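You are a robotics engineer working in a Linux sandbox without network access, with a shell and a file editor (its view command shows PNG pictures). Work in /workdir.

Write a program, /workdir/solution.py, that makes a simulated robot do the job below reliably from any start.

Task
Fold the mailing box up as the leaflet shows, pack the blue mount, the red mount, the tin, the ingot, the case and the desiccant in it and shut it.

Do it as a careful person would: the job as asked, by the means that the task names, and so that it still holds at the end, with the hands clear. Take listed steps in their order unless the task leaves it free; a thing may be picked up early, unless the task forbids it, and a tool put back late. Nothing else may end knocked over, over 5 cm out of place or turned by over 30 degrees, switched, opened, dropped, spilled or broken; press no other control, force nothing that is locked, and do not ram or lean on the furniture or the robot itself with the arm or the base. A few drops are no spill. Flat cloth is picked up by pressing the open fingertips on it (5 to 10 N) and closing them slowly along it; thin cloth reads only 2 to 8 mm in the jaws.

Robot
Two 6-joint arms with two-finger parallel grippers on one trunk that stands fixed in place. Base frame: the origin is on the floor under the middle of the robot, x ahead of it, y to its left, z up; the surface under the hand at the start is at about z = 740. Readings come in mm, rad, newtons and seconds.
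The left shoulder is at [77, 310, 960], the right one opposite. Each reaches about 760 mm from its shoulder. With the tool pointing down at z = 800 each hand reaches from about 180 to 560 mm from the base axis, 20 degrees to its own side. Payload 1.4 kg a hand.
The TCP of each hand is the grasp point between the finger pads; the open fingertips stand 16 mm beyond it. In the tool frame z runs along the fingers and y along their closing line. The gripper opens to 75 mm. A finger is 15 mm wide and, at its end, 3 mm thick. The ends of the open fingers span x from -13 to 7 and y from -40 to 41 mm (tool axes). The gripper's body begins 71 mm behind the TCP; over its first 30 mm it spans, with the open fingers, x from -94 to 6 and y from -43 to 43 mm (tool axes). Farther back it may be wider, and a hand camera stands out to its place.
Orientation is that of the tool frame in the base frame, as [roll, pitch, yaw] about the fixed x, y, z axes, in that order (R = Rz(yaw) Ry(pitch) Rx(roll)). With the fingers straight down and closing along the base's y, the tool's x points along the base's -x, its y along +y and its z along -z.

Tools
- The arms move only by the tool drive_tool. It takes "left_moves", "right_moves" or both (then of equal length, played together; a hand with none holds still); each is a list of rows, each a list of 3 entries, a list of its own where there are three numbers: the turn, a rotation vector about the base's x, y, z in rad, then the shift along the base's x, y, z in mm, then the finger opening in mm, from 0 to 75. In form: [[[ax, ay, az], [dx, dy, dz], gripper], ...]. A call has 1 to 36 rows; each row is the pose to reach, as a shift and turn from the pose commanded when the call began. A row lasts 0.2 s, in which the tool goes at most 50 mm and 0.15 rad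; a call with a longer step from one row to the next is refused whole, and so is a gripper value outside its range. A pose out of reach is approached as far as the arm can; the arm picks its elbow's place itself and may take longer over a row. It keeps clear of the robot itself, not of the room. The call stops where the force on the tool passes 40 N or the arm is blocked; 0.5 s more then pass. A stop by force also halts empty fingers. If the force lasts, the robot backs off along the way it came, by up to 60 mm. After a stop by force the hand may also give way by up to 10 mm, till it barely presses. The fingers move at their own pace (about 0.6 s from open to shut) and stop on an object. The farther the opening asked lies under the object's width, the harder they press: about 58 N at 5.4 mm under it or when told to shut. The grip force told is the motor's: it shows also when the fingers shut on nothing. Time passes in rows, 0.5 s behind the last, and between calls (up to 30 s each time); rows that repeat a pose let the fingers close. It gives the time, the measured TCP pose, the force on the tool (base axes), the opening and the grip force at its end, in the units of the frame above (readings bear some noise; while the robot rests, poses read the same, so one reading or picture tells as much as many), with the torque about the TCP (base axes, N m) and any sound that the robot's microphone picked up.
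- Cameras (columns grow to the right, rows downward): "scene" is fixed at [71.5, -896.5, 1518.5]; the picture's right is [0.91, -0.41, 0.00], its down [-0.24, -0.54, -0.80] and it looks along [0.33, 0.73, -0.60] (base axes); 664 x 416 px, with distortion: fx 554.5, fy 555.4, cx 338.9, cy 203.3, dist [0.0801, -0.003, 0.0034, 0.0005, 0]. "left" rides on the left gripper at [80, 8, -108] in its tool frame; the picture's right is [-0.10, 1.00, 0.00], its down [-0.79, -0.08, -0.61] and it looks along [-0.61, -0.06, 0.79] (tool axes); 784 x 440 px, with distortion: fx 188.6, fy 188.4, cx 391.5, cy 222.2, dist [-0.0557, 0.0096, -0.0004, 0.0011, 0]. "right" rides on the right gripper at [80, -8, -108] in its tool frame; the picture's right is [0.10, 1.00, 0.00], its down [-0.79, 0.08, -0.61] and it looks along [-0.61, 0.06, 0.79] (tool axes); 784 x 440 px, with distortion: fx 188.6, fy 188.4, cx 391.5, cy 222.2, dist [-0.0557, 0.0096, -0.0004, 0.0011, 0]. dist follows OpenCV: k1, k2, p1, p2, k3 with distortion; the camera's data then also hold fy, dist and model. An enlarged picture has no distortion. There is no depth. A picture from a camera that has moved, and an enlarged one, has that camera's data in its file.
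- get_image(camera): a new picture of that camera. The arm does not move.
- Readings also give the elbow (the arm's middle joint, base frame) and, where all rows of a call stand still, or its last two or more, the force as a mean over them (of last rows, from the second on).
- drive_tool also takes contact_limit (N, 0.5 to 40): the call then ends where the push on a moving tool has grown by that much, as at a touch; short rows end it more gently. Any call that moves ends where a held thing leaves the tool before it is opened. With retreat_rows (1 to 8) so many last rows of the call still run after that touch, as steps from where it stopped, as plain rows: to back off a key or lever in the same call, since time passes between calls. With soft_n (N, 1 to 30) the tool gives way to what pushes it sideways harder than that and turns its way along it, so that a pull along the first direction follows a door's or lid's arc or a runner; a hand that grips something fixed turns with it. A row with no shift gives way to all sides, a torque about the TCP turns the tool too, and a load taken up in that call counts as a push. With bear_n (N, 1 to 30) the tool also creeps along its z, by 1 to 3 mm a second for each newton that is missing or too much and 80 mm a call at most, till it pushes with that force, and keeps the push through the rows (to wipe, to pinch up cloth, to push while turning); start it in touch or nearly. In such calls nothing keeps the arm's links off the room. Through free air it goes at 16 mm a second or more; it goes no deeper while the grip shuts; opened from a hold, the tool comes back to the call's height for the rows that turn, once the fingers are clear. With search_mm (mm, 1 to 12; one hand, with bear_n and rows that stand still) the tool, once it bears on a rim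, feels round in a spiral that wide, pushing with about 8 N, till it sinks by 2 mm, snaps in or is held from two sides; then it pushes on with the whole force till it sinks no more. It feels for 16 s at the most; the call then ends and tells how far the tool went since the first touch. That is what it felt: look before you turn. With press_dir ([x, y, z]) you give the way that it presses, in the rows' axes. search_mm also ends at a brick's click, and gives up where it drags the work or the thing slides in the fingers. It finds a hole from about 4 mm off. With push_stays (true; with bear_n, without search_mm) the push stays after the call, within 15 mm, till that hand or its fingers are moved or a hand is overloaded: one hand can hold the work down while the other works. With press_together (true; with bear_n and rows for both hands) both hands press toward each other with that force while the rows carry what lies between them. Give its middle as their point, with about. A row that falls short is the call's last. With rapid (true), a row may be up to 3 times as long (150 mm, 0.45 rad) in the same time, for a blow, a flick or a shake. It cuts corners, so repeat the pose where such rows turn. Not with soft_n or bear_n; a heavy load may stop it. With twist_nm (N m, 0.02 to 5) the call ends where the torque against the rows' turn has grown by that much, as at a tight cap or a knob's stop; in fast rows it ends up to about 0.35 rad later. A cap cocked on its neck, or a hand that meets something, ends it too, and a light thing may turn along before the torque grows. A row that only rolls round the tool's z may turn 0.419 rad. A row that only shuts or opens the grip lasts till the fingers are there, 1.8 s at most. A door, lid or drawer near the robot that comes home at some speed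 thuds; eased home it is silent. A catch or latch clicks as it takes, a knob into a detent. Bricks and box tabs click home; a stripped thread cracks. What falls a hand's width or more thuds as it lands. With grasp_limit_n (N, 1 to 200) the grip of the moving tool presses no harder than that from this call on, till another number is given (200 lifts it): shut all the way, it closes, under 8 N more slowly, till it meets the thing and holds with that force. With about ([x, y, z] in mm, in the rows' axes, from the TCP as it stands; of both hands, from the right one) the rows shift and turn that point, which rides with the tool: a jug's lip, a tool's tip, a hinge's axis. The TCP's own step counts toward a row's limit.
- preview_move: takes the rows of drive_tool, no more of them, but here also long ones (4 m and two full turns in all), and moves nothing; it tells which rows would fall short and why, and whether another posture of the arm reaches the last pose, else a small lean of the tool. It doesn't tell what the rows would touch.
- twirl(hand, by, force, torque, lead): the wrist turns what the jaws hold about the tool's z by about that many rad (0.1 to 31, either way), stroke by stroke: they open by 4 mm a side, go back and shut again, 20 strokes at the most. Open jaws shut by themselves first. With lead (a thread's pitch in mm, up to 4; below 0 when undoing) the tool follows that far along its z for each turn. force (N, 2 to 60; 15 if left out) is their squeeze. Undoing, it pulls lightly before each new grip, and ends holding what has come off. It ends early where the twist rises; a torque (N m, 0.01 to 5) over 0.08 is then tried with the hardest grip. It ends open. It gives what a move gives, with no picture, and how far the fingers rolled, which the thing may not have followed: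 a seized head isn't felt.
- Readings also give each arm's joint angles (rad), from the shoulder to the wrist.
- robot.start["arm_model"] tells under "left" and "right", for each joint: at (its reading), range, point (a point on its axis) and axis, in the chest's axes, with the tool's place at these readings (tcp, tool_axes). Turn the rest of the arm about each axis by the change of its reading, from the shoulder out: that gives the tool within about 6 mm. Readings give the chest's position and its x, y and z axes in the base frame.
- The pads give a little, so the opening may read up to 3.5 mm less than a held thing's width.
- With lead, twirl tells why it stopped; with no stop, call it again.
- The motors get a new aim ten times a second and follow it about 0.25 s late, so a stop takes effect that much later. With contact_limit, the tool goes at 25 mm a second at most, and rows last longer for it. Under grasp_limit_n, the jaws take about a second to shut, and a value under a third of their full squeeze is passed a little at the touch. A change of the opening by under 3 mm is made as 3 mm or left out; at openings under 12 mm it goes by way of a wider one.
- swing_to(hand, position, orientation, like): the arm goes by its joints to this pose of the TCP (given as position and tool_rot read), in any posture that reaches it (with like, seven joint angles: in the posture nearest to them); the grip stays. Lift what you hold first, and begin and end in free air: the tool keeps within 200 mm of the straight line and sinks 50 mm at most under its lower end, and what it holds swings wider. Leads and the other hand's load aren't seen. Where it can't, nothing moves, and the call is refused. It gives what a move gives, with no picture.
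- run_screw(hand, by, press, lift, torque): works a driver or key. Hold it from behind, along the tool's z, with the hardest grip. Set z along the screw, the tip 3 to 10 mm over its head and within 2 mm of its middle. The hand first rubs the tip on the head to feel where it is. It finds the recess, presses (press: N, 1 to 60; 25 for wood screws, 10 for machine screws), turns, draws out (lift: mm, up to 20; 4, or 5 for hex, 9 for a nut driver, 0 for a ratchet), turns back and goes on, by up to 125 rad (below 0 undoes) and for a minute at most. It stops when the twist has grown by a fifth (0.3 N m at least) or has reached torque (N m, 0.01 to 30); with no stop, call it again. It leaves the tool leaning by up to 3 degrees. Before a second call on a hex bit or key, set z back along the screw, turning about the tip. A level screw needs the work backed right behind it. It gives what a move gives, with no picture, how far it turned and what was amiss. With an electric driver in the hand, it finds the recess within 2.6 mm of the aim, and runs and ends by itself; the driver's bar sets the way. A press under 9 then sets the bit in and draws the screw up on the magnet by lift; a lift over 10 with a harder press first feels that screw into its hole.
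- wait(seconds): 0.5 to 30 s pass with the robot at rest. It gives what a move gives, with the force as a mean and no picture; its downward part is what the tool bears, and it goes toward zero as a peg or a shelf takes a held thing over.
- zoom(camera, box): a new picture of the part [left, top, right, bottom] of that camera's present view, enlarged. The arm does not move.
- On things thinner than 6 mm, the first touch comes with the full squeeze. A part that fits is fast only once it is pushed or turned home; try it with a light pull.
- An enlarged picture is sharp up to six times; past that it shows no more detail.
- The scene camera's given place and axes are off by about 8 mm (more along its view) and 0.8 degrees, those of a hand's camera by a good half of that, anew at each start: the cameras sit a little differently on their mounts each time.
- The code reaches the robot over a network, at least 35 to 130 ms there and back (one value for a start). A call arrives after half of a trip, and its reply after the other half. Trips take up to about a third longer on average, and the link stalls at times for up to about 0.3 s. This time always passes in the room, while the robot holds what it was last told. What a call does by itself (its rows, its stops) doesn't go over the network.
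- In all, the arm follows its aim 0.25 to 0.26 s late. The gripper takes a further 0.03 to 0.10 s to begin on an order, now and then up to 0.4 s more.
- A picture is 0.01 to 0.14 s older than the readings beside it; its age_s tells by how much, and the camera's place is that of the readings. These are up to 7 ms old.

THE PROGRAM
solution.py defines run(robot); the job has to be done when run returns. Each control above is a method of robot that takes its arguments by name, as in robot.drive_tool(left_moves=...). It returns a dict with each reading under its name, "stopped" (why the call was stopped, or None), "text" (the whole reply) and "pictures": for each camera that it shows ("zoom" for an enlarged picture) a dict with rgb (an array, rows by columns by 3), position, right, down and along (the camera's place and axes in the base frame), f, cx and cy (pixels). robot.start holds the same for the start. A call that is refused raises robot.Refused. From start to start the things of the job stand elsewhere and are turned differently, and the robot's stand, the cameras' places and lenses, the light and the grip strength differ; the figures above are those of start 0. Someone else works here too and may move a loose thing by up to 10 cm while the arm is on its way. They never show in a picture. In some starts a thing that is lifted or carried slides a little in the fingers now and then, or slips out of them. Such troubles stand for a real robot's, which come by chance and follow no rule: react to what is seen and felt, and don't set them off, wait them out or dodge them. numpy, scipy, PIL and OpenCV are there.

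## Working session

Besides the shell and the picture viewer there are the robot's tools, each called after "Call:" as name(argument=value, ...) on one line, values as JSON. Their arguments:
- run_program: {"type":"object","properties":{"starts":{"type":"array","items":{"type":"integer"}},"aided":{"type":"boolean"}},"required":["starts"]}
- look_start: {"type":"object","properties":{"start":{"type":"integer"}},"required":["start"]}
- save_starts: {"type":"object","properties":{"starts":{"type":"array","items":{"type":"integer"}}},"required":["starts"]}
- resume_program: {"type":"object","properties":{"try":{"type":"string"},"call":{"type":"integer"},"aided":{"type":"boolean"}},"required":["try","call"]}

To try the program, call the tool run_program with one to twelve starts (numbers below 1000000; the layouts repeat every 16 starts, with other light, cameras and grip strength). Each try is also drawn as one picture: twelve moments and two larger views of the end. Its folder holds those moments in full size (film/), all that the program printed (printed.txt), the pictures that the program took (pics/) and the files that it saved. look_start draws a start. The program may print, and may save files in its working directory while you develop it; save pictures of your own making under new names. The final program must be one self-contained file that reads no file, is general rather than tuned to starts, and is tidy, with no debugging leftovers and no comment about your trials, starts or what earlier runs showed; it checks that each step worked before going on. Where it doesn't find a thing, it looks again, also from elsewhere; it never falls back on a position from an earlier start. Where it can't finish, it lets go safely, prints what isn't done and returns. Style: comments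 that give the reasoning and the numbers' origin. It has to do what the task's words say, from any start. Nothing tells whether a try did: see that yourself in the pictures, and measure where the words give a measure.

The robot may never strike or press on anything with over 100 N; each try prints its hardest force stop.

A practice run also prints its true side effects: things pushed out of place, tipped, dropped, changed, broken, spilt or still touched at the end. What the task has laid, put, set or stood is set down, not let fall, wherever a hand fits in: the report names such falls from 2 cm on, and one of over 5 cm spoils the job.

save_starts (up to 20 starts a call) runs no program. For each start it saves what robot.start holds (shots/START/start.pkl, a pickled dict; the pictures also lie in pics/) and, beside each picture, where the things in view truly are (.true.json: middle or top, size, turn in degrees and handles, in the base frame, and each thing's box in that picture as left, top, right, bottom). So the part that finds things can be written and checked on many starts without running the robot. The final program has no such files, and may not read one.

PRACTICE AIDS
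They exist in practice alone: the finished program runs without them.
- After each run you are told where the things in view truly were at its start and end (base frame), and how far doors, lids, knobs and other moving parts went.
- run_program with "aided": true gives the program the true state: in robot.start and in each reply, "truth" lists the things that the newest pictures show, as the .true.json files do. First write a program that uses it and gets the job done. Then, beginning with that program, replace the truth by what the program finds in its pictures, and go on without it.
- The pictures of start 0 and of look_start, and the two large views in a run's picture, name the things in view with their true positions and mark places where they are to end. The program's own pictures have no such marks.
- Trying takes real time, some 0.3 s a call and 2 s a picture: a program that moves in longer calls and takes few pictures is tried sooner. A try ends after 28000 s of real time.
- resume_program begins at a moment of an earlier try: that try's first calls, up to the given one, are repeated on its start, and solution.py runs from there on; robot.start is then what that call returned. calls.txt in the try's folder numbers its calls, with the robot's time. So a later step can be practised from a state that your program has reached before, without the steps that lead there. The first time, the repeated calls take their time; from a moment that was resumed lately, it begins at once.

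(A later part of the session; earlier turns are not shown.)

```bash
cd /workdir; cat src/b_box.py src/c_sight.py src/d_things.py
```

```text
# ---------------------------------------------------------------- the box

# The box frame lies on the table under the middle of the box's floor. Its y ("v") runs from the
# front wall to the lid, its x ("u") from the side near the robot to the far one. The outlines
# are those of the flat blank, measured in pictures. A hinge's angle is 0 when it is flat.
CARD = 3.0


class Panel:
    def __init__(self, parent, hinge, out, outline, span):
        self.parent, self.span = parent, span  # span: the angles that its hinge can have
        self.hinge = np.array([*hinge, CARD / 2])
        self.out = np.array([*out, 0.0])  # from the hinge across the panel
        self.axis = np.cross(self.out, Z)
        self.along = np.abs(self.axis)
        corners = np.array(outline, float)
        if cv2.contourArea(corners.astype(np.float32), True) < 0:
            corners = corners[::-1]
        self.corners = corners
        self.length = ((corners - hinge) @ out).max()
        hull = cv2.convexHull(corners.astype(np.float32))[:, 0].astype(float)
        sides = unit(np.roll(hull, -1, 0) - hull)
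        self.walls = np.c_[sides[:, 1], -sides[:, 0]]
        self.limits = (self.walls * hull).sum(1)

    def covers(self, points, margin=0.0):
        return (points[..., :2] @ self.walls.T < self.limits + margin).all(-1)


def make_panels():
    def both(half):
        return half + [(-u, v) for u, v in reversed(half)]

    tabs = [(93.8, -141.3), (91.3, -184), (70, -184), (69, -187), (37, -187), (36, -184)]
    ear = [(100.3, 83.3), (143, 83.3), (143, 119), (133.7, 140), (100.3, 140)]
    wing = [(92.5, 139.5), (104.5, 146.5), (121, 163.5), (132.7, 184.5), (132.7, 275.5), (92.5, 290.5)]
    side = [(96.5, -83.3), (145, -83.3), (145, 83.3), (96.5, 83.3)]
    panels = {
        'floor': Panel(None, (0, 0), (0, 1), both([(96.5, -86.6), (96.5, 86.6)]), (0, 0)),
        'front wall': Panel('floor', (0, -86.6), (0, -1), both([(97.5, -86.6), (97.5, -134.7)]), (-2, 100)),
        'wall top': Panel('front wall', (0, -134.7), (0, -1), both([(93.8, -134.7), (93.8, -141.3)]), (-10, 100)),
        'inner wall': Panel('wall top', (0, -141.3), (0, -1), both(tabs), (-20, 110)),
        'back wall': Panel('floor', (0, 86.6), (0, 1), both([(97.5, 86.6), (97.5, 134.3)]), (-2, 100)),
        'lid': Panel('back wall', (0, 134.3), (0, 1), both([(92.5, 134.3), (92.5, 297.6)]), (-30, 100)),
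        'flap': Panel('lid', (0, 297.6), (0, 1), both([(88, 297.6), (76.6, 337)]), (-2, 120)),
    }
    for name, s in (('near', -1), ('far', 1)):
        panels[name + ' side'] = Panel('floor', (s * 96.5, 0), (s, 0), [(s * u, v) for u, v in side], (-2, 115))
        panels[name + ' wing'] = Panel('lid', (s * 92.5, 215), (s, 0), [(s * u, v) for u, v in wing], (-2, 115))
        for end, t in (('front', -1), ('back', 1)):
            panels[f'{name} {end} ear'] = Panel(name + ' side', (s * 121, t * 83.3), (0, t),
                                                [(s * u, t * v) for u, v in ear], (-12, 120))
    return panels


PANELS = make_panels()
NAMES = list(PANELS)
HINGES = NAMES[1:]


def lineage(name):
    return [] if name == 'floor' else [name] + lineage(PANELS[name].parent)


def folded(name, angles):
    """Takes a panel's points from the flat blank to where they are in the box frame."""
    M = np.eye(4)
    for link in lineage(name):
        M = about(PANELS[link].hinge, turn(PANELS[link].axis, angles.get(link, 0.0))) @ M
    return M


def rim_points():
    """Points along all outlines: place, outward direction, panel, and whether the edge is cut."""
    rows = []
    for index, (name, panel) in enumerate(PANELS.items()):
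        for a, b in zip(panel.corners, np.roll(panel.corners, -1, 0)):
            length = np.linalg.norm(b - a)
            way = (b - a) / length
            out = np.array([way[1], -way[0]])
            for t in np.linspace(3, length - 3, int(length / 5)) if length > 10 else []:
                point = a + t * way
                joined = any(other.covers(point + out) for other in PANELS.values() if other is not panel)
                rows.append([*point, 0, *out, 0, index, not joined])
    rows = np.array(rows)
    return rows[:, :3], rows[:, 3:6], rows[:, 6].astype(int), rows[:, 7] > 0


RIM, RIM_OUT, RIM_PANEL, RIM_CUT = rim_points()
MOVED_BY = np.array([[hinge in lineage(name) for hinge in HINGES] for name in NAMES])


class Box:
    """What is known of the box: its pose and the angle of each hinge."""

    def __init__(self, pose, angles=None):
        self.pose = pose
        self.angles = dict(angles) if angles else dict.fromkeys(HINGES, 0.0)

    @property
    def place(self):
        return np.array([*self.pose[:2, 3], heading(self.pose[:3, 0])])

    def frames(self):
        frames = {'floor': self.pose}
        for name in HINGES:
            panel = PANELS[name]
            frames[name] = frames[panel.parent] @ about(panel.hinge, turn(panel.axis, self.angles[name]))
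        return np.array([frames[name] for name in NAMES])

    def corners(self):
        return np.vstack([apply(M, np.c_[panel.corners, np.full(len(panel.corners), CARD / 2)])
                          for M, panel in zip(self.frames(), PANELS.values())])

    def hits(self, eye, points, frames=None):
        """For each panel, at which share of the way from the eye to each point it is crossed."""
        shares = []
        for M, panel in zip(self.frames() if frames is None else frames, PANELS.values()):
            a = (eye - M[:3, 3]) @ M[:3, :3]
            d = (points - eye) @ M[:3, :3]
            share = (CARD / 2 - a[2]) / (d[:, 2] + 1e-9)
            shares.append(np.where((share > 0) & panel.covers(a + share[:, None] * d, 0.7), share, np.inf))
        return np.array(shares)

    def edges(self, eye, chosen=slice(None)):
        """The rim points where an eye sees the white face end in a brown cut or in the table.

        Gives their places, outward directions, directions along the edge and panels.
        """
        frames, panel, cut = self.frames(), RIM_PANEL[chosen], RIM_CUT[chosen]
        R, p = frames[panel, :3, :3], frames[panel, :3, 3]
        points = np.einsum('nij,nj->ni', R, RIM[chosen]) + p
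        out, normal = np.einsum('nij,nj->ni', R, RIM_OUT[chosen]), R[:, :, 2]
        sight = unit(eye - points)
        facing = (sight * normal).sum(1)
        points = points + CARD * normal * (facing > 0)[:, None]
        own = np.arange(len(NAMES))[:, None] == panel
        hidden = (np.where(own, np.inf, self.hits(eye, points - 2 * out, frames)) < 0.985).any(0)
        beyond = self.hits(eye, points + 4 * out, frames).min(0)
        brown = cut & ((sight * out).sum(1) > 0.3) & (beyond > 0.985)
        seen = ~hidden & (np.abs(facing) > 0.2) & (brown | np.isinf(beyond))
        return points[seen], out[seen], np.cross(normal, out)[seen], panel[seen]
# ---------------------------------------------------------------- seeing

def grid(xs, ys, z):
    return np.stack(np.meshgrid(xs, ys, [z], indexing='ij'), -1)[:, :, 0]


class View:
    """A picture with the pose of its camera."""

    def __init__(self, picture, pose):
        self.pose = pose
        self.focal = np.array([picture['f'], picture.get('fy', picture['f'])])
        self.centre = np.array([picture['cx'], picture['cy']])
        self.lens = picture.get('dist', np.zeros(5))
        self.rgb = cv2.GaussianBlur(picture['rgb'].astype(np.float32), (0, 0), 0.7)
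        red, green, blue = np.moveaxis(self.rgb, 2, 0)
        # The light's colour differs, so the wood sets the scale: of what is seen of the table's
        # middle, it is the part with the least blue.
        colours = self.sample(self.rgb, grid(np.arange(340, 560, 5), np.arange(-270, 520, 5), TABLE))
        colours = colours[colours[..., 0] > 45]
        self.wood = np.array([150.0, 113, 82])
        if len(colours) > 200:
            blueness = colours[:, 2] / colours[:, 0]
            self.wood = np.median(colours[blueness < 1.22 * np.percentile(blueness, 12)], 0)
        # Paleness is 0 on wood and on cut edges, and about 1 on well lit card.
        self.pale = (blue - self.wood[2] / self.wood[0] * red) / (0.45 * self.wood[0])
        # The hands are dark and grey; edges near them don't count.
        dark = ((self.rgb.max(2) < 0.48 * self.wood[0]) & (self.pale > 0.3 * red / self.wood[0])
                & (np.maximum(green, blue) < 1.4 * red + 6)).astype(np.uint8)
        self.dark = cv2.dilate(cv2.morphologyEx(dark, cv2.MORPH_OPEN, np.ones((5, 5))), np.ones((7, 7)))
        # 1 where it looks like card, -1 where like wood, else 0.
        self.card = np.clip(self.pale / (red + 8) * self.wood[0] * 4 - 1.2, -1, 1) * (self.dark == 0)

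    def project(self, points):
        """Pixels of points, and whether they are in the picture."""
        local = (points - self.pose[:3, 3]) @ self.pose[:3, :3]
        depth = np.maximum(local[..., 2], 1.0)
        x, y = local[..., 0] / depth, local[..., 1] / depth
        k1, k2, p1, p2, k3 = self.lens
        r2 = np.minimum(x * x + y * y, 25)
        gain = 1 + r2 * (k1 + r2 * (k2 + r2 * k3))
        pixels = self.centre + self.focal * np.stack([x * gain + 2 * p1 * x * y + p2 * (r2 + 2 * x * x),
                                                      y * gain + 2 * p2 * x * y + p1 * (r2 + 2 * y * y)], -1)
        inside = (pixels > 3).all(-1) & (pixels < np.array(self.rgb.shape[1::-1]) - 4).all(-1)
        return pixels, inside & (local[..., 2] > 20) & (r2 < 5)

    def sample(self, image, points):
        """The values of an image at points of the room; 0 outside the picture."""
        pixels, inside = self.project(points)
        column, row = np.moveaxis(np.where(inside[..., None], pixels + 0.5, 0).astype(int), -1, 0)
        return (image[row, column].T * inside.T).T

    def plan(self, points):
        """The colours at a grid of points of the room, and where they can be seen."""
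        pixels, inside = self.project(points)
        pixels = pixels.astype(np.float32)
        clear = cv2.remap(self.dark, pixels, None, cv2.INTER_NEAREST) == 0
        return cv2.remap(self.rgb, pixels, None, cv2.INTER_LINEAR), inside & clear

    def steps(self, points, out, along, reach):
        """Looks across each edge for the step from pale to brown, up to `reach` pixels off.

        Gives each edge's pixel and outward direction, the step's offset and height, and whether
        the place can be seen at all.
        """
        pixels, inside = self.project(points)
        way = self.project(points + along)[0] - pixels
        across = unit(np.c_[way[:, 1], -way[:, 0]] + 1e-9)
        across *= np.sign(((self.project(points + out)[0] - pixels) * across).sum(1))[:, None]
        offsets = np.arange(-reach - 1.5, reach + 1.6, 0.5)
        line = (pixels[:, None] + offsets[:, None] * across[:, None]).astype(np.float32)
        pale = cv2.remap(self.pale, line[..., 0], line[..., 1], cv2.INTER_LINEAR, borderMode=cv2.BORDER_REPLICATE)
        clear = cv2.remap(self.dark, line[..., 0], line[..., 1], cv2.INTER_NEAREST)[:, 2:-2] == 0
        drop, offsets = (pale[:, :-4] - pale[:, 4:]) * clear, offsets[2:-2]
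        best = 1 + (drop * (1 - 0.5 * (offsets / (reach + 1)) ** 2))[:, 1:-1].argmax(1)
        a, b, c = (drop[np.arange(len(best)), best + i] for i in (-1, 0, 1))
        peak = offsets[best] + 0.25 * np.clip((a - c) / np.minimum(a - 2 * b + c, -1e-6), -1, 1)
        return pixels, across, peak, b, inside & clear[:, len(offsets) // 2]


STEP = 0.1  # the least drop of paleness over two pixels that counts as an edge


def evidence(views, box, chosen=slice(None), reach=1.5):
    """How many rim points lie on an edge of the pictures, and how many should."""
    found = expected = 0
    for view in views:
        points, out, along, _ = box.edges(view.pose[:3, 3], chosen)
        if len(points):
            *_, height, visible = view.steps(points, out, along, reach)
            found += np.clip(height[visible] / STEP - 0.5, 0, 1).sum()
            expected += visible.sum()
    return found, expected


def refine(views, box, doubt, camera_doubt, reaches, chosen=slice(None)):
    """Moves the box, its hinges and the cameras till the rim points lie on the pictures' edges.

    `doubt` is the standard deviation of x, y, yaw and each hinge, `camera_doubt` that of a
    camera's turn and shift. Gives the covariance of these and of each camera's six numbers.
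    """
    first = 3 + len(HINGES)
    prior = np.r_[doubt, np.tile(np.repeat(camera_doubt, 3), len(views))] ** -2.0
    moved = np.zeros(len(prior))
    for reach in reaches:
        frames, rows, misses = box.frames()[1:], [np.zeros((0, len(prior)))], [[]]
        pivots = np.array([apply(M, PANELS[name].hinge) for M, name in zip(frames, HINGES)])
        axes = np.array([M[:3, :3] @ PANELS[name].axis for M, name in zip(frames, HINGES)])
        for i, view in enumerate(views):
            eye, R = view.pose[:3, 3], view.pose[:3, :3]
            points, out, along, panel = box.edges(eye, chosen)
            if not len(points):
                continue
            pixels, across, offset, height, visible = view.steps(points, out, along, reach)
            # How many pixels an edge moves outward when its point moves by 1 mm along each axis.
            slope = np.column_stack([((view.project(points + 0.1 * axis)[0] - pixels) * across).sum(1) * 10
                                     for axis in (X, Y, Z)])
            J = np.zeros((len(points), len(prior)))
            J[:, :2] = slope[:, :2]
            J[:, 2] = np.radians((np.cross(Z, points - box.pose[:3, 3]) * slope).sum(1))
            swings = np.cross(axes, points[:, None] - pivots)
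            J[:, 3:first] = np.radians((swings * slope[:, None]).sum(2)) * MOVED_BY[panel]
            J[:, first + 6 * i:first + 6 * i + 6] = -np.c_[np.radians(np.cross(points - eye, slope) @ R), slope @ R]
            rows.append(J[visible & (height > STEP)])
            misses.append(offset[visible & (height > STEP)])
        J, miss, step = np.vstack(rows), np.concatenate(misses), np.zeros(len(prior))
        # Neighbouring points err alike, so each counts as if it were good to 1 pixel only.
        for scale in np.geomspace(reach, max(0.5, reach / 5), 5):
            weight = 1 / (1 + ((miss - J @ step) / scale) ** 2)
            knowledge = (J.T * weight) @ J + np.diag(prior)
            step = np.linalg.solve(knowledge, (J.T * weight) @ miss - prior * moved)
        moved += step
        box.pose = on_table(*(box.place + step[:3]))
        for name, change in zip(HINGES, step[3:first]):
            box.angles[name] = np.clip(box.angles[name] + change, *PANELS[name].span)
        for view, six in zip(views, step[first:].reshape(-1, 6)):
            view.pose = view.pose @ nudge(six)
    return np.linalg.inv(knowledge)


def search(views, box, reach, swing, mm, degrees, chosen=slice(None)):
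    """Tries poses round the present one for that with most card inside its rim and wood outside."""
    shifts = np.array(list(itertools.product(np.arange(-reach, reach + 1, mm), repeat=2)))
    yaws = np.arange(-swing, swing + 0.1, degrees)
    score = np.zeros((len(yaws), len(shifts)))
    for view in views:
        eye = view.pose[:3, 3]
        points, out, _, _ = box.edges(eye, np.arange(len(RIM))[chosen][::3])
        sight = unit(points - eye)
        out = unit(out - sight * (out * sight).sum(1)[:, None])
        free = np.isinf(box.hits(eye, points + 1.2 * mm * out).min(0))
        for sign in (-1, 1):
            spots = (points + sign * 1.2 * mm * out)[free]
            for i, yaw in enumerate(yaws):
                turned = apply(about(box.pose[:3, 3], turn(Z, yaw)), spots)
                score[i] -= sign * view.sample(view.card, turned + np.c_[shifts, 0 * shifts[:, 0]][:, None]).sum(1)
    i, j = np.unravel_index(score.argmax(), score.shape)
    box.pose = on_table(*(box.place + [*shifts[j], yaws[i]]))
# ---------------------------------------------------------------- the things on the table

def ramp(value, zero, one):
    return np.clip((value - zero) / (one - zero), 0, 1)


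def likeness(view, rgb, colour):
    """How much pixels look like a colour, from 0 to 1.

    Colours are taken relative to the wood, which frees them of the light's. Glare and labels
    only draw a colour toward grey, so its hue round the grey point is what tells it.
    """
    red, green, blue = np.moveaxis(np.log((rgb + 6) / (view.wood + 6)), -1, 0)
    a, b = red - green, blue - green
    hue, strength = np.degrees(np.arctan2(b - 0.23, a + 0.23)), np.hypot(a + 0.23, b - 0.23)
    if colour == 'wood':
        return ramp(np.hypot(a, b), 0.19, 0.12)
    if colour == 'silver':
        return ramp(strength, 0.19, 0.11) * ramp(green, -0.2, 0.1)
    if colour == 'copper':  # nearly the wood's hue, but redder; its sides are dark
        return ramp(a, 0.05, 0.12) * ramp(np.abs(hue + 37), 20, 15) * ramp(red, -0.45, -0.2)
    middle, width, least = {'blue': (115, 45, 0.15), 'green': (222, 32, 0.15), 'yellow': (283, 18, 0.45),
                            'red': (354, 15, 0.2)}[colour]
    return ramp(np.abs(wrap(hue - middle)), width, 0.7 * width) * ramp(strength, least, least + 0.12)


CELL = 3.0  # of the table's map, which covers what the hands can reach
MAP_X, MAP_Y = np.arange(100, 820, CELL), np.arange(-600, 620, CELL)


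def chart(views, colour, height):
    """A map of a colour at a height over the table, and where any view shows it."""
    points = grid(MAP_X, MAP_Y, TABLE + height)
    total = weights = 1e-9
    for view in views:
        rgb, seen = view.plan(points)
        steep = unit(view.pose[:3, 3] - points)[..., 2]
        weight = seen * ramp(steep, 0.35, 0.9)  # flat views mix tops and sides
        total, weights = total + weight * likeness(view, rgb, colour), weights + weight
    return np.where(weights > 0.05, total / weights, 0), weights > 0.05


def disc(radius):
    return cv2.getStructuringElement(cv2.MORPH_ELLIPSE, (2 * int(radius / CELL) + 1,) * 2)


class Item:
    """One of the things to pack. Its pose lies on its underside, x along its length."""

    def __init__(self, name, colour, size, slot):
        self.name, self.colour, self.slot = name, colour, slot
        self.length, self.width, self.height = size
        self.round = self.length == self.width
        self.pose = None
        self.packed = False

    def outline(self):
        """Points round the top and their outward directions."""
        if self.round:
            out = np.array([[cos(a), sin(a)] for a in range(0, 360, 10)])
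            return out * self.length / 2, out
        half, spots = np.array([self.length, self.width]) / 2, np.linspace(-0.85, 0.85, 9)
        out = np.repeat([[1, 0], [0, 1], [-1, 0], [0, -1]], 9, axis=0)
        return (out + out[:, ::-1] * np.tile(spots, 4)[:, None]) * half, out

    def rim(self, pose):
        """Points of the room round its foot, were it at this pose."""
        return apply(pose, np.c_[self.outline()[0], np.zeros(36)])

    def distance(self, points):
        """How far points of the room are from the item."""
        local = apply(inv(self.pose), points)
        if self.round:
            side = np.hypot(local[..., 0], local[..., 1]) - self.length / 2
        else:
            side = np.maximum(np.abs(local[..., 0]) - self.length / 2, np.abs(local[..., 1]) - self.width / 2)
        return np.maximum(side, local[..., 2] - self.height)

    def spots(self, views, allowed):
        """The three likeliest places on the map: patches of its colour with none of it round them."""
        image, seen = chart(views, self.colour, self.height)
        radius = (self.length + self.width) / 4

        def share(size):
            return [cv2.filter2D(layer.astype(np.float32), -1, disc(size)) for layer in (image, seen)]

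        (inside, inside_seen), near, far = share(radius), share(radius + 7), share(radius + 19)
        score = (inside / np.maximum(inside_seen, 0.6 * disc(radius).sum())
                 - (far[0] - near[0]) / (far[1] - near[1] + 10)) * allowed
        for _ in range(3):
            i, j = np.unravel_index(score.argmax(), score.shape)
            if score[i, j] < 0.15:
                return
            yield MAP_X[i], MAP_Y[j]
            score[max(i - 12, 0):i + 13, max(j - 12, 0):j + 13] = 0

    def match(self, views, x, y, floor=0.0):
        """The pose near x, y at which the outline of the top lies best on edges, and how well."""
        span, tries = np.arange(-50.0, 51), np.array(list(itertools.product(range(-12, 13), repeat=2)))
        yaws = [0] if self.round else np.arange(0, 180, 4)
        points, out = self.outline()
        score, count = np.zeros((2, len(yaws), len(tries)))
        for view in views:
            rgb, seen = view.plan(grid(x + span, y + span, TABLE + floor + self.height))
            if seen[25:-25, 25:-25].mean() < 0.6:
                continue
            colour, own = np.sqrt(rgb / view.wood), likeness(view, rgb, self.colour)
            for k, yaw in enumerate(yaws):
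                inner, outer = (tuple(np.moveaxis(np.rint((points + d * out) @ turn(Z, yaw)[:2, :2].T)
                                                  .astype(int) + tries[:, None] + 50, -1, 0)) for d in (-2.5, 2.5))
                contrast = np.tanh(np.linalg.norm(colour[inner] - colour[outer], axis=-1) / 0.2)
                valid = seen[inner] & seen[outer]
                score[k] += (valid * contrast * (0.5 + 0.5 * own[inner])).sum(1)
                count[k] += valid.sum(1)
        score /= np.maximum(count, max(0.8 * count.max(), 30))
        k, j = np.unravel_index(score.argmax(), score.shape)
        return shift(0, 0, floor) @ on_table(*(tries[j] + [x, y]), yaws[k]), score[k, j]

    def find(self, views, allowed):
        """Takes the pose from the views, if they show the item."""
        for x, y in self.spots(views, allowed):
            pose, quality = self.match(views, x, y)
            if quality > 0.5:
                self.pose = pose
                return True
        return False


def make_items():
    """In the order of packing: colour, size, and the slot's u, v and turn in the box."""
    return [Item('blue mount', 'blue', (40, 40, 18), (52, 44, 0)),
            Item('red mount', 'red', (40, 40, 18), (0, 44, 0)),
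            Item('tin', 'silver', (48, 48, 20), (-52, 42, 0)),
            Item('ingot', 'copper', (50, 28, 17), (52, -26, 90)),
            Item('case', 'green', (56, 36, 19), (3, -24, 90)),
            Item('desiccant', 'yellow', (38, 38, 22), (-50, -28, 0))]
```

```bash
cd /workdir; cat src/e_job.py src/f_carry.py
```

```text
# ---------------------------------------------------------------- what the robot knows

# Fingertip x, y and height over the table, camera side, lean and lean side. The poses turn all
# joints widely, keep the blank in view and stay clear of the leaflet and of the robot itself.
GAUGING = {
    'left': [(370, 170, 200, 180, 0, 0), (310, 320, 80, 250, 50, 60), (290, 310, 90, 250, 45, 60),
             (360, 160, 160, 90, 40, 240), (380, 140, 180, 80, 40, 240), (440, 390, 90, 140, 50, 150),
             (360, 260, 90, 120, 50, 120), (440, 410, 160, 160, 45, 120), (310, 300, 180, 220, 50, 150),
             (370, 120, 80, 230, 35, 210), (440, 50, 80, 250, 50, 210), (380, 30, 160, 200, 0, 120)],
    'right': [(320, 50, 160, 160, 25, 150), (320, 60, 170, 220, 40, 180), (440, 50, 170, 210, 25, 180),
              (400, -20, 160, 270, 45, 300), (320, -50, 120, 270, 50, 300), (350, -70, 90, 240, 50, 240),
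              (400, -80, 90, 170, 55, 240), (390, -10, 90, 110, 50, 270), (300, 60, 140, 130, 45, 240),
              (360, -100, 100, 120, 45, 300), (310, -100, 90, 150, 45, 330)]}
RESTS = {'left': (330, 450, 210, 190, 0, 0), 'right': (330, -300, 210, 180, 0, 0)}
FINGER_ENDS = np.array([[4.6, -39.6, 16], [4.6, 39.6, 16]])  # the corners that a hand's camera sees topmost


def stance(x, y, height, *orientation):
    return put(upright(*orientation), (x, y, TABLE + height))


class Job:
    """The robot and what it has seen."""

    def __init__(self, robot):
        self.rig = Rig(robot)
        self.left, self.right = self.rig.left, self.rig.right
        self.box = Box(on_table(420, 170))  # the middle of the search for it
        self.items = make_items()
        self.table = None  # the table's top on the map
        self.far = self.leaflet_end = None  # x of the leaflet's foot, and y of its right end
        self.forks = 0  # counts them, so that no two in a row are alike
        self.offset = 0.0  # along x, of all places at which the box is worked on

    def view(self, arm, pose=None):
        if pose is not None:
            self.travel(arm, pose)
            self.rig.wait(0.5)
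        return View(self.rig.call('get_image', camera=arm.name)['pictures'][arm.name], arm.eye())

    def lifted(self, pose):
        """A pose of the base frame, raised if need be till the fingertips clear the box."""
        return shift(0, 0, max(0, self.box.corners()[:, 2].max() + 28 - apply(pose, TIP)[2])) @ pose

    def rise(self, arm):
        here = arm.pose(arm.aim)
        if gap(here, self.lifted(here))[0] > 8:
            self.rig.move(arm, inv(self.rig.frame) @ self.lifted(here), slack=70)

    def travel(self, arm, pose, opening=None):
        """Goes over the box to a pose of the base frame."""
        self.rise(arm)
        if arm.unsure:
            self.rig.recover(arm)
        self.rig.swing(arm, self.lifted(pose), opening)
        if gap(pose, self.lifted(pose))[0] > 1:
            self.rig.move(arm, inv(self.rig.frame) @ pose, mm=22)

    def approach(self, arm, pose, opening):
        self.travel(arm, self.rig.frame @ pose, opening)

    def let_go(self):
        """Frees whatever the hands hold or press, and draws them back along the fingers and up."""
        for arm in (self.right, self.left):
            if apply(arm.pose(), TIP)[2] < self.box.corners()[:, 2].max() + 20:
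                with contextlib.suppress(Failed):
                    self.rig.move(arm, self.rig.where(arm), mm=15)
                    self.rig.grip(arm, min(arm.width + 16, 75), grasp_limit_n=200)
                    self.rig.move(arm, self.rig.where(arm) @ shift(0, 0, -45), mm=15)
                with contextlib.suppress(Failed):
                    self.rise(arm)

    def rest(self, arm):
        pose = stance(*RESTS[arm.name])
        if gap(arm.pose(), pose)[0] > 25:
            self.travel(arm, pose, 75)

    def spot(self, x, y, yaw=0.0):
        return on_table(x + self.offset, y, yaw)

    def settle(self, pose):
        self.box.pose = self.rig.frame = pose

    def look(self, *hinges, arm=None, wide=False):
        """Measures the box anew. The named hinges may have moved far since it was last seen.

        In one view two angles of a panel can look alike, so each is seen from over both sides.
        """
        views, arm = [], arm or self.left
        spots = [(-70, 20, 0, 0), (125, 20, 0, 13)]  # u, v, the camera's turn and the lean
        if arm is self.right:
            spots = [(-70, -10, 160, 10), (50, -10, 160, 15)]
        elif wide or {'front wall', 'back wall'} & set(hinges):  # also from over the lid
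            spots += [(-40, 170, 80, 0), (125, 250, 0, 13)]
        for dv, side in ((0, 90), (-60, 130), (50, 110)):
            side += np.clip(self.box.place[2], -30, 30)
            try:
                self.rest(self.right if arm is self.left else self.left)
                for u, v, more, lean in spots:
                    x, y, _ = apply(self.box.pose, (u, v + dv, 0))
                    x, back = np.clip(x, 310, min(self.far - 75, 505)), 160 if arm is self.left else 240
                    views.append(self.view(arm, self.lifted(stance(x, y, 125, side + more, lean, back))))
            except Failed:
                self.let_go()
                continue
            if track(views, self.box, hinges):
                self.settle(self.box.pose)
                return views
        raise Failed('the box is not to be made out')


def scan(views, box, name):
    """Sets a hinge to the angle at which the views show most of the edges that they should."""
    def score(angle):
        box.angles[name] = angle
        found, seen = evidence(views, box, reach=2)
        return found - 0.5 * seen - 0.05 * abs(angle - expected)

    panel, expected = PANELS[name], box.angles[name]
    lever = ((RIM[MOVED_BY[RIM_PANEL, HINGES.index(name)]] - panel.hinge) @ panel.out).max()
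    merit, box.angles[name] = max((score(angle), angle) for angle in np.arange(*panel.span, np.degrees(2.8 / lever)))
    return merit


def track(views, box, hinges):
    """Fits the box to the views, and tells whether they bear the result out."""
    poses, named = [view.pose for view in views], np.isin(HINGES, hinges)
    steady = ~MOVED_BY[RIM_PANEL][:, named].any(1)
    for ranges in ((36, 8, 4, 2), (120, 42, 10, 6)):
        trial = Box(box.pose, box.angles)
        for view, pose in zip(views, poses):
            view.pose = pose
        search(views, trial, *ranges, steady)
        refine(views, trial, np.r_[20, 20, 10, np.full(len(HINGES), 0.01)], (0.01, 0.01), (10, 7, 5, 3), steady)
        for name in hinges:
            scan(views, trial, name)
        refine(views, trial, np.r_[20, 20, 10, np.where(named, 10, 0.7)], (0.15, 0.8), (4, 3, 2, 2))
        found, seen = evidence(views, trial)
        if found > 80 and found > 0.75 * seen:
            box.pose, box.angles = trial.pose, trial.angles
            return True
    return False


def finger_pixels(views, mount):
    """Where the ends of the open fingers are in a hand's pictures."""
    bright = np.percentile([view.rgb[150:270, :, 0] for view in views], 75, axis=0).astype(np.float32)
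    views[0].pose, pixels = mount, []
    for column, row in views[0].project(FINGER_ENDS)[0].astype(int):
        patch = cv2.resize(bright[row - 172:row - 128, column - 22:column + 22], None, fx=4, fy=4)
        rows, columns = np.nonzero(patch <= (np.percentile(patch, 3) + np.median(patch[:30])) / 2)
        top = np.array([columns[rows < rows.min() + 8].mean(), rows.min()])
        pixels.append((top + 0.5) / 4 - 22.5 + (column, row))
    return np.array(pixels)


def fit_arm(arm, box, sightings, box_doubt, rounds, fingers=None):
    """Fits the arm's errors to camera poses measured against the blank; gives each one's miss."""
    def misses(x):
        blank = on_table(*x[22:])
        rows = [white @ nudge_of(inv(blank @ pose) @ arm.eye(q, x[:22])) for q, pose, white, _ in sightings]
        if fingers is not None:
            view = sightings[0][3]
            view.pose = arm.mount @ nudge(x[16:22])
            rows.append(np.r_[(view.project(FINGER_ENDS)[0] - fingers).ravel() / 0.6, 0, 0])
        return np.array(rows)

    x, usual = np.r_[arm.errors, box.place], np.r_[USUAL_ERRORS, box.place]
    prior = np.r_[ERROR_SPREAD, [box_doubt] * 3] ** -2.0
    for _ in range(rounds):
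        miss, step = misses(x), np.zeros(25)
        J = np.stack([(misses(x + 0.01 * e) - miss) * 100 for e in np.eye(25)], -1)
        for scale in (np.inf, 12, 6, 4):
            weight = 1 / (1 + ((miss + J @ step) ** 2).sum(1) / scale ** 2)
            step = -np.linalg.solve(np.einsum('n,nij,nik->jk', weight, J, J) + np.diag(prior),
                                    np.einsum('n,nij,ni->j', weight, J, miss) + prior * (x - usual))
        x = x + step
    arm.errors, box.pose = x[:22], on_table(*x[22:])
    return np.linalg.norm(misses(x), axis=1)[:len(sightings)]


def sight_blank(view, box, lost):
    """The camera's pose in the frame of the flat blank and its weighting, if the blank is seen."""
    blank = Box(box.pose)
    search([view], blank, *((176, 180, 16, 7.5) if lost else (48, 10, 8, 2.5)))
    if lost:
        box.pose = blank.pose
    spread = refine([view], blank, np.full(3 + len(HINGES), 0.01), (5, 30), (24, 18, 12, 8, 5, 3, 2, 2))
    found, seen = evidence([view], blank)
    if found > 110 and found > 0.8 * seen:
        # The arm does not come to rest twice alike: that adds about 0.08 degrees and 0.5 mm.
        spread = 0.5 * spread[-6:, -6:] + np.diag(np.repeat([0.08, 0.5], 3) ** 2)
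        return inv(blank.pose) @ view.pose, np.linalg.inv(np.linalg.cholesky(spread))
    return None


def gauge_arm(job, arm):
    """Measures an arm's errors against the flat blank. The left arm also fixes where that lies."""
    sightings, box_doubt = [], 50 if arm is job.left else 0.01
    for pose in GAUGING[arm.name]:
        view = job.view(arm, stance(*pose))
        seen = sight_blank(view, job.box, lost=arm is job.left and not sightings)
        if seen:
            sightings.append((arm.joints, *seen, view))
            fit_arm(arm, job.box, sightings, box_doubt, 1)
    job.rest(arm)
    if len(sightings) < 7:
        return None
    views = [sighting[3] for sighting in sightings]
    good = fit_arm(arm, job.box, sightings, box_doubt, 2, finger_pixels(views, arm.mount)) < 7
    for q, _, _, view in sightings:
        view.pose = arm.eye(q)
    return views if good.sum() >= max(7, len(good) - 2) else None


def gauge(job):
    """Finds the blank, the errors of both arms, and how much room the table has."""
    job.rest(job.right)
    for _ in range(3):
        views = gauge_arm(job, job.left)
        more = views and gauge_arm(job, job.right)
        if more:
            measure_room(job, views + more)
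            before = job.box.place
            job.look()
            if np.abs(job.box.place - before).max() < 7:  # else it was moved meanwhile
                return
    raise Failed('the blank was not seen well enough to gauge the arms')


def measure_room(job, views):
    """The table's near edge and the leaflet's foot bound the strip in which the box is folded."""
    wood, _ = chart(views, 'wood', 0)
    local = apply(inv(job.box.pose), grid(MAP_X, MAP_Y, TABLE))
    blank = np.any([panel.covers(local, 6) for panel in PANELS.values()], axis=0)
    strip = (MAP_Y > -200) & (MAP_Y < 450)
    top = cv2.medianBlur(((wood > 0.5) | blank).astype(np.uint8), 5)
    top = cv2.morphologyEx(top, cv2.MORPH_CLOSE, disc(36))[:, strip] > 0  # closes over the things
    middle = np.searchsorted(MAP_X, 420)
    near = np.percentile(MAP_X[top.argmax(0)], 70)
    ends = np.where(top[middle:].all(0), MAP_X[-1], MAP_X[middle + top[middle:].argmin(0)])
    job.far = np.percentile(ends[MAP_Y[strip] > 50], 15)
    # The places are laid out for a strip that holds at least x from 335 to 545.
    job.offset = np.clip(max(near - 335, 0) + min(job.far - 545, 0), -40, 40)
    job.near = near
    job.leaflet_end = MAP_Y[strip][np.argmax(ends < job.far + 80)] - 15
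# ---------------------------------------------------------------- moving the things

SURVEY = [(320, -400, 190, 100, 0, 0), (470, -400, 190, 100, 10, 180), (470, -220, 190, 260, 10, 190),
          (320, -220, 190, 260, 0, 0), (320, -20, 190, 270, 0, 0), (460, -20, 190, 270, 15, 215)]
GRIP_HEIGHT = 6.0  # of the fingertips over the underside of what they hold


def hand_points():
    """Points on the shut fingers and on the rest of the hand, and which way each moves on opening."""
    def block(low, high, step):
        return np.array(list(itertools.product(*[np.linspace(a, b, int((b - a) / step) + 2)
                                                 for a, b in zip(low, high)])))

    one = np.vstack([block((np.interp(-z, [-16, 5, 35, 62], [-7, -22, -45, -88]), 0, z),
                           (6, np.interp(-z, [-16, -3, 3, 15, 30, 50], [3, 6, 8, 12, 18, 26]), z + 0.1), 12)[::2]
                     for z in np.linspace(16, -66, 12)])
    body = np.vstack([block((-96, -44, -95), (8, 44, -71), 22), block((72, -21, -135), (100, 21, -100), 22),
                      block((-74, -30, -200), (-14, 30, -110), 35)])
    return np.vstack([one, one * (1, -1, 1), body]), np.r_[np.ones(len(one)), -np.ones(len(one)), np.zeros(len(body))]


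HAND, HAND_SIDE = hand_points()


def room(job, tool, opening, item):
    """How near the hand at this pose comes to anything but the item, in mm."""
    points = apply(tool, HAND + np.outer(HAND_SIDE, Y) * opening / 2)
    x, y, z = points.T
    gaps = [z[HAND[:, 2] < -25].min() - TABLE - 8, np.maximum(x - 190, z - 905)[z > 830].min(initial=99),
            np.maximum(job.far + 0.2 * (z - TABLE) - x, job.leaflet_end - y).min() - 15]
    gaps += [other.distance(points).min() for other in job.items if other is not item]
    for M, panel in zip(job.box.frames()[1:], list(PANELS.values())[1:]):
        local = apply(inv(M), points)
        outside = (local[:, :2] @ panel.walls.T - panel.limits).max(1)
        gaps.append(np.maximum(outside, np.abs(local[:, 2] - CARD / 2) - CARD / 2).min())
    return min(gaps)


def survey(job):
    """Finds the six things and the table's top."""
    views = [job.view(job.right, stance(*pose)) for pose in SURVEY]
    wood, _ = chart(views, 'wood', 0)
    if job.table is None:
        top = cv2.morphologyEx((wood > 0.5).astype(np.uint8), cv2.MORPH_OPEN, disc(9))
        job.table = cv2.morphologyEx(top, cv2.MORPH_CLOSE, disc(70)) > 0
    missing = [item for item in reversed(sorted(job.items, key=lambda item: item.colour != 'silver'))
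               if not item.packed and not item.find(views, possible(job, item))]
    if missing:
        views += [job.view(job.right, stance(x + 30, y + 70, 150, 180, lean, side))
                  for x, y, _, _, lean, side in SURVEY]
        for item in missing:
            if not item.find(views, possible(job, item)):
                raise Failed(f'the {item.name} is not to be found')


def possible(job, item):
    """Where on the map an item can be. Only the tin can be mixed up, with card and with labels."""
    if item.colour != 'silver':
        return cv2.dilate(job.table.astype(np.uint8), disc(30)) > 0
    points = grid(MAP_X, MAP_Y, TABLE)
    local = apply(inv(job.box.pose), points)
    others = [other.distance(points) > 12 for other in job.items if other is not item and other.pose is not None]
    flat = [panel.covers(local, 10) for name, panel in PANELS.items()
            if all(abs(job.box.angles[link]) < 45 for link in lineage(name))]
    return job.table & np.all(others, axis=0) & ~np.any(flat, axis=0)


def holds(job, item, grasp, poses, opening):
    """Of the item's poses, that at which the right hand is best off: its merit and the pose."""
    arm, best = job.right, (-np.inf, None)
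    for pose in poses:
        tool = pose @ grasp
        twist = abs(wrap(heading(tool[:3, 0] * (1, 1, 0)) - heading(arm.points[0] - tool[:3, 3])))
        merit = min(room(job, tool, opening, item), 9) - twist / 60 if twist < 115 else -np.inf
        if merit > best[0]:
            q, miss = arm.solve(tool)
            merit -= 12 * max(0, 0.9 - q[2])  # a stretched arm is unsteady
            if (merit > best[0] and miss < 1.5 and arm.margin(q) > 3
                    and arm.solve(shift(0, 0, 65) @ tool, q)[1] < 12):
                best = (merit, pose)
    return best


def alike(item, pose):
    return [pose @ rigid(turn(Z, angle)) for angle in range(0, 360, 15 if item.round else 180)]


def plan_grasp(job, item, goals):
    """The best way to bring an item to one of the goals: merit, grasp, width, start and goal."""
    best = (-np.inf,)
    ways = [(0, item.width)] if item.round else [(0, item.width), (90, item.length)]
    for (across, width), lean in itertools.product(ways, (0, 10, 20, 30, 40, 48, -10, -20, -30, -40, -50)):
        if best[0] > 18 - abs(lean) / 8:
            continue
        grasp = put(upright(across, lean, across), (0, 0, GRIP_HEIGHT + 6 * sin(abs(lean))), (-2, 0, 14))
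        first, start = holds(job, item, grasp, alike(item, item.pose), min(width + 20, 75))
        if first + 9 - abs(lean) / 8 > best[0]:
            second, goal = holds(job, item, grasp, goals, width + 8)
            merit = first + second - abs(lean) / 8 - 3 * max(0, 4 - min(first, second))
            if merit > best[0]:
                best = (merit, grasp, width, start, goal)
    return best


def spy(job, item, tool):
    """Looks for the item again from over a grasp, and tells whether it is still there."""
    before = item.pose
    views = [job.view(job.right, shift(0, 0, 75) @ tool @ shift(-25, 0, 0))]
    pose, quality = item.match(views, *before[:2, 3])
    if quality > 0.55 and np.linalg.norm(pose[:3, 3] - before[:3, 3]) < 8:
        item.pose = pose
        return item.round or abs(wrap(heading(pose[:3, 0]) - heading(before[:3, 0]), 180)) < 13
    job.rig.swing(job.right, shift(0, 0, 130) @ tool)
    survey(job)
    if np.linalg.norm(item.pose[:3, 3] - before[:3, 3]) > 4:
        return False
    item.pose = before
    job.travel(job.right, shift(0, 0, 75) @ tool)
    return True


def convey(job, take, leave):
    """Carries what the right hand holds from one pose to another and sets it down.

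    It is carried low, so that it would not fall far, and only raised to pass the box's walls.
    """
    rig, arm = job.rig, job.right
    front = job.box.pose[1, 3] - 140 if job.box.angles['near side'] > 45 else np.inf
    height = 62 if take[1, 3] > front - 20 else 34
    rig.move(arm, shift(0, 0, height) @ take, mm=15)
    if leave[1, 3] > front + 50:
        # On the way in, the hand turns with the arm, so that the wrist's roll stays as it is.
        place = np.array([leave[0, 3], front, leave[2, 3]])
        more = heading(place - arm.points[0]) - heading(leave[:3, 3] - arm.points[0])
        ahead = rigid(turn(Z, more) @ leave[:3, :3], place)
        rig.swing(arm, shift(0, 0, height) @ ahead)
        rig.move(arm, [shift(0, 0, 61) @ ahead, shift(0, 0, 59) @ leave], mm=25, slack=40)
    else:
        rig.swing(arm, shift(0, 0, height) @ leave)
    rig.move(arm, shift(0, 0, 26) @ leave, mm=20)
    rig.steer(arm, shift(0, 0, 24) @ leave)
    rig.move(arm, shift(0, 0, -2) @ leave, mm=10)


def transfer(job, item, goals):
    """Takes an item to one of the goals with the right hand, and tells whether it got there."""
    def held():
        return abs(arm.width - width) < 6

    rig, arm = job.rig, job.right
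    merit, *plan = plan_grasp(job, item, goals)
    if not plan:
        raise Failed(f'the {item.name} is out of reach')
    grasp, width, start, goal = plan
    rig.grip(arm, 75, 0)
    if not spy(job, item, start @ grasp):
        return False
    take = min(alike(item, item.pose), key=lambda pose: gap(pose, start)[1]) @ grasp
    frame, rig.frame, done = rig.frame, np.eye(4), False
    try:
        rig.move(arm, shift(0, 0, 35) @ take, min(width + 20, 75))
        rig.move(arm, take, mm=12)
        rig.grip(arm, 0, 3, grasp_limit_n=30)
        if held():
            convey(job, take, goal @ grasp)
            done, item.pose = held(), goal
    except Failed:
        with contextlib.suppress(Failed):
            rig.grip(arm, arm.opening)
            if held() and rig.tip(arm)[2] > TABLE + 20:  # it is not let fall, but put back
                rig.move(arm, shift(0, 0, TABLE + 68 - rig.tip(arm)[2]) @ arm.pose(), mm=15, slack=70)
                rig.swing(arm, shift(0, 0, 60) @ take)
                rig.move(arm, take, mm=12)
    finally:
        rig.frame = frame
    rig.grip(arm, min(width + (8 if done else 20), 75), 1, grasp_limit_n=200)
    rig.move(arm, inv(frame) @ shift(0, 0, max(0, TABLE + 85 - apply(arm.pose(), TIP)[2])) @ arm.pose(),
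             mm=25, slack=70)
    return done


def in_the_way(job, points, sweep):
    """Whether things at these points would be met by the blank or by the hands that fold it."""
    x, y = points[..., 0] - job.offset, points[..., 1]
    met = (y > -140) & (x > 250) & (x < 555)
    for pose in sweep:
        local = apply(inv(pose), points)
        met |= (np.abs(local[..., 0]) < 180) & (local[..., 1] > -175) | (np.abs(local[..., 0]) < 130) & (local[..., 1] > -225)
    return met


def parking(job, item, barred):
    """Free places for an item, the handiest first."""
    points = grid(MAP_X, MAP_Y, TABLE)
    edge = cv2.distanceTransform(job.table.astype(np.uint8), cv2.DIST_L2, 5) * CELL
    space = np.min([other.distance(points) for other in job.items if other is not item], axis=0)
    reach = np.linalg.norm((points - job.right.points[0])[..., :2], axis=-1)
    cost = (np.maximum(reach - 440, 0) + 3 * np.maximum(260 - reach, 0) + 6 * np.maximum(70 - space, 0)
            + 0.15 * np.linalg.norm(points - item.pose[:3, 3], axis=-1) + 3 * np.maximum(60 - edge, 0))
    cost[barred | (edge < 40) | (space < 42) | (points[..., 0] < 270)] = np.inf
    for _ in range(4):
        i, j = np.unravel_index(cost.argmin(), cost.shape)
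        if np.isfinite(cost[i, j]):
            facing = heading(points[i, j] - job.right.points[0])
            yield alike(item, on_table(MAP_X[i], MAP_Y[j], facing)) + alike(item, on_table(MAP_X[i], MAP_Y[j], facing + 90)) * (not item.round)
        cost[max(i - 10, 0):i + 11, max(j - 10, 0):j + 11] = np.inf


def clear_way(job):
    """Sets aside what lies where the box is to be folded."""
    job.rest(job.left)
    survey(job)
    drawn = shift(*lack(job)) @ job.box.pose
    sweep = [between(drawn, job.spot(370, 187), t, np.zeros(3)) for t in np.linspace(0, 1, 6)]
    sweep += [job.box.pose, job.spot(385, 160, 27)]
    barred = cv2.dilate(in_the_way(job, grid(MAP_X, MAP_Y, TABLE), sweep).astype(np.uint8), disc(12)) > 0
    for _ in range(16):
        blocking = [item for item in job.items if in_the_way(job, item.pose[:3, 3], sweep)]
        if not blocking:
            job.rest(job.right)
            return
        choices = [(plan_grasp(job, item, goals)[0], item, goals) for item in blocking
                   for goals in itertools.islice(parking(job, item, barred), 2)]
        if not choices:
            break
        _, item, goals = max(choices, key=lambda choice: choice[0])
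        if not transfer(job, item, goals):
            survey(job)
    raise Failed('no room could be made for folding')
```

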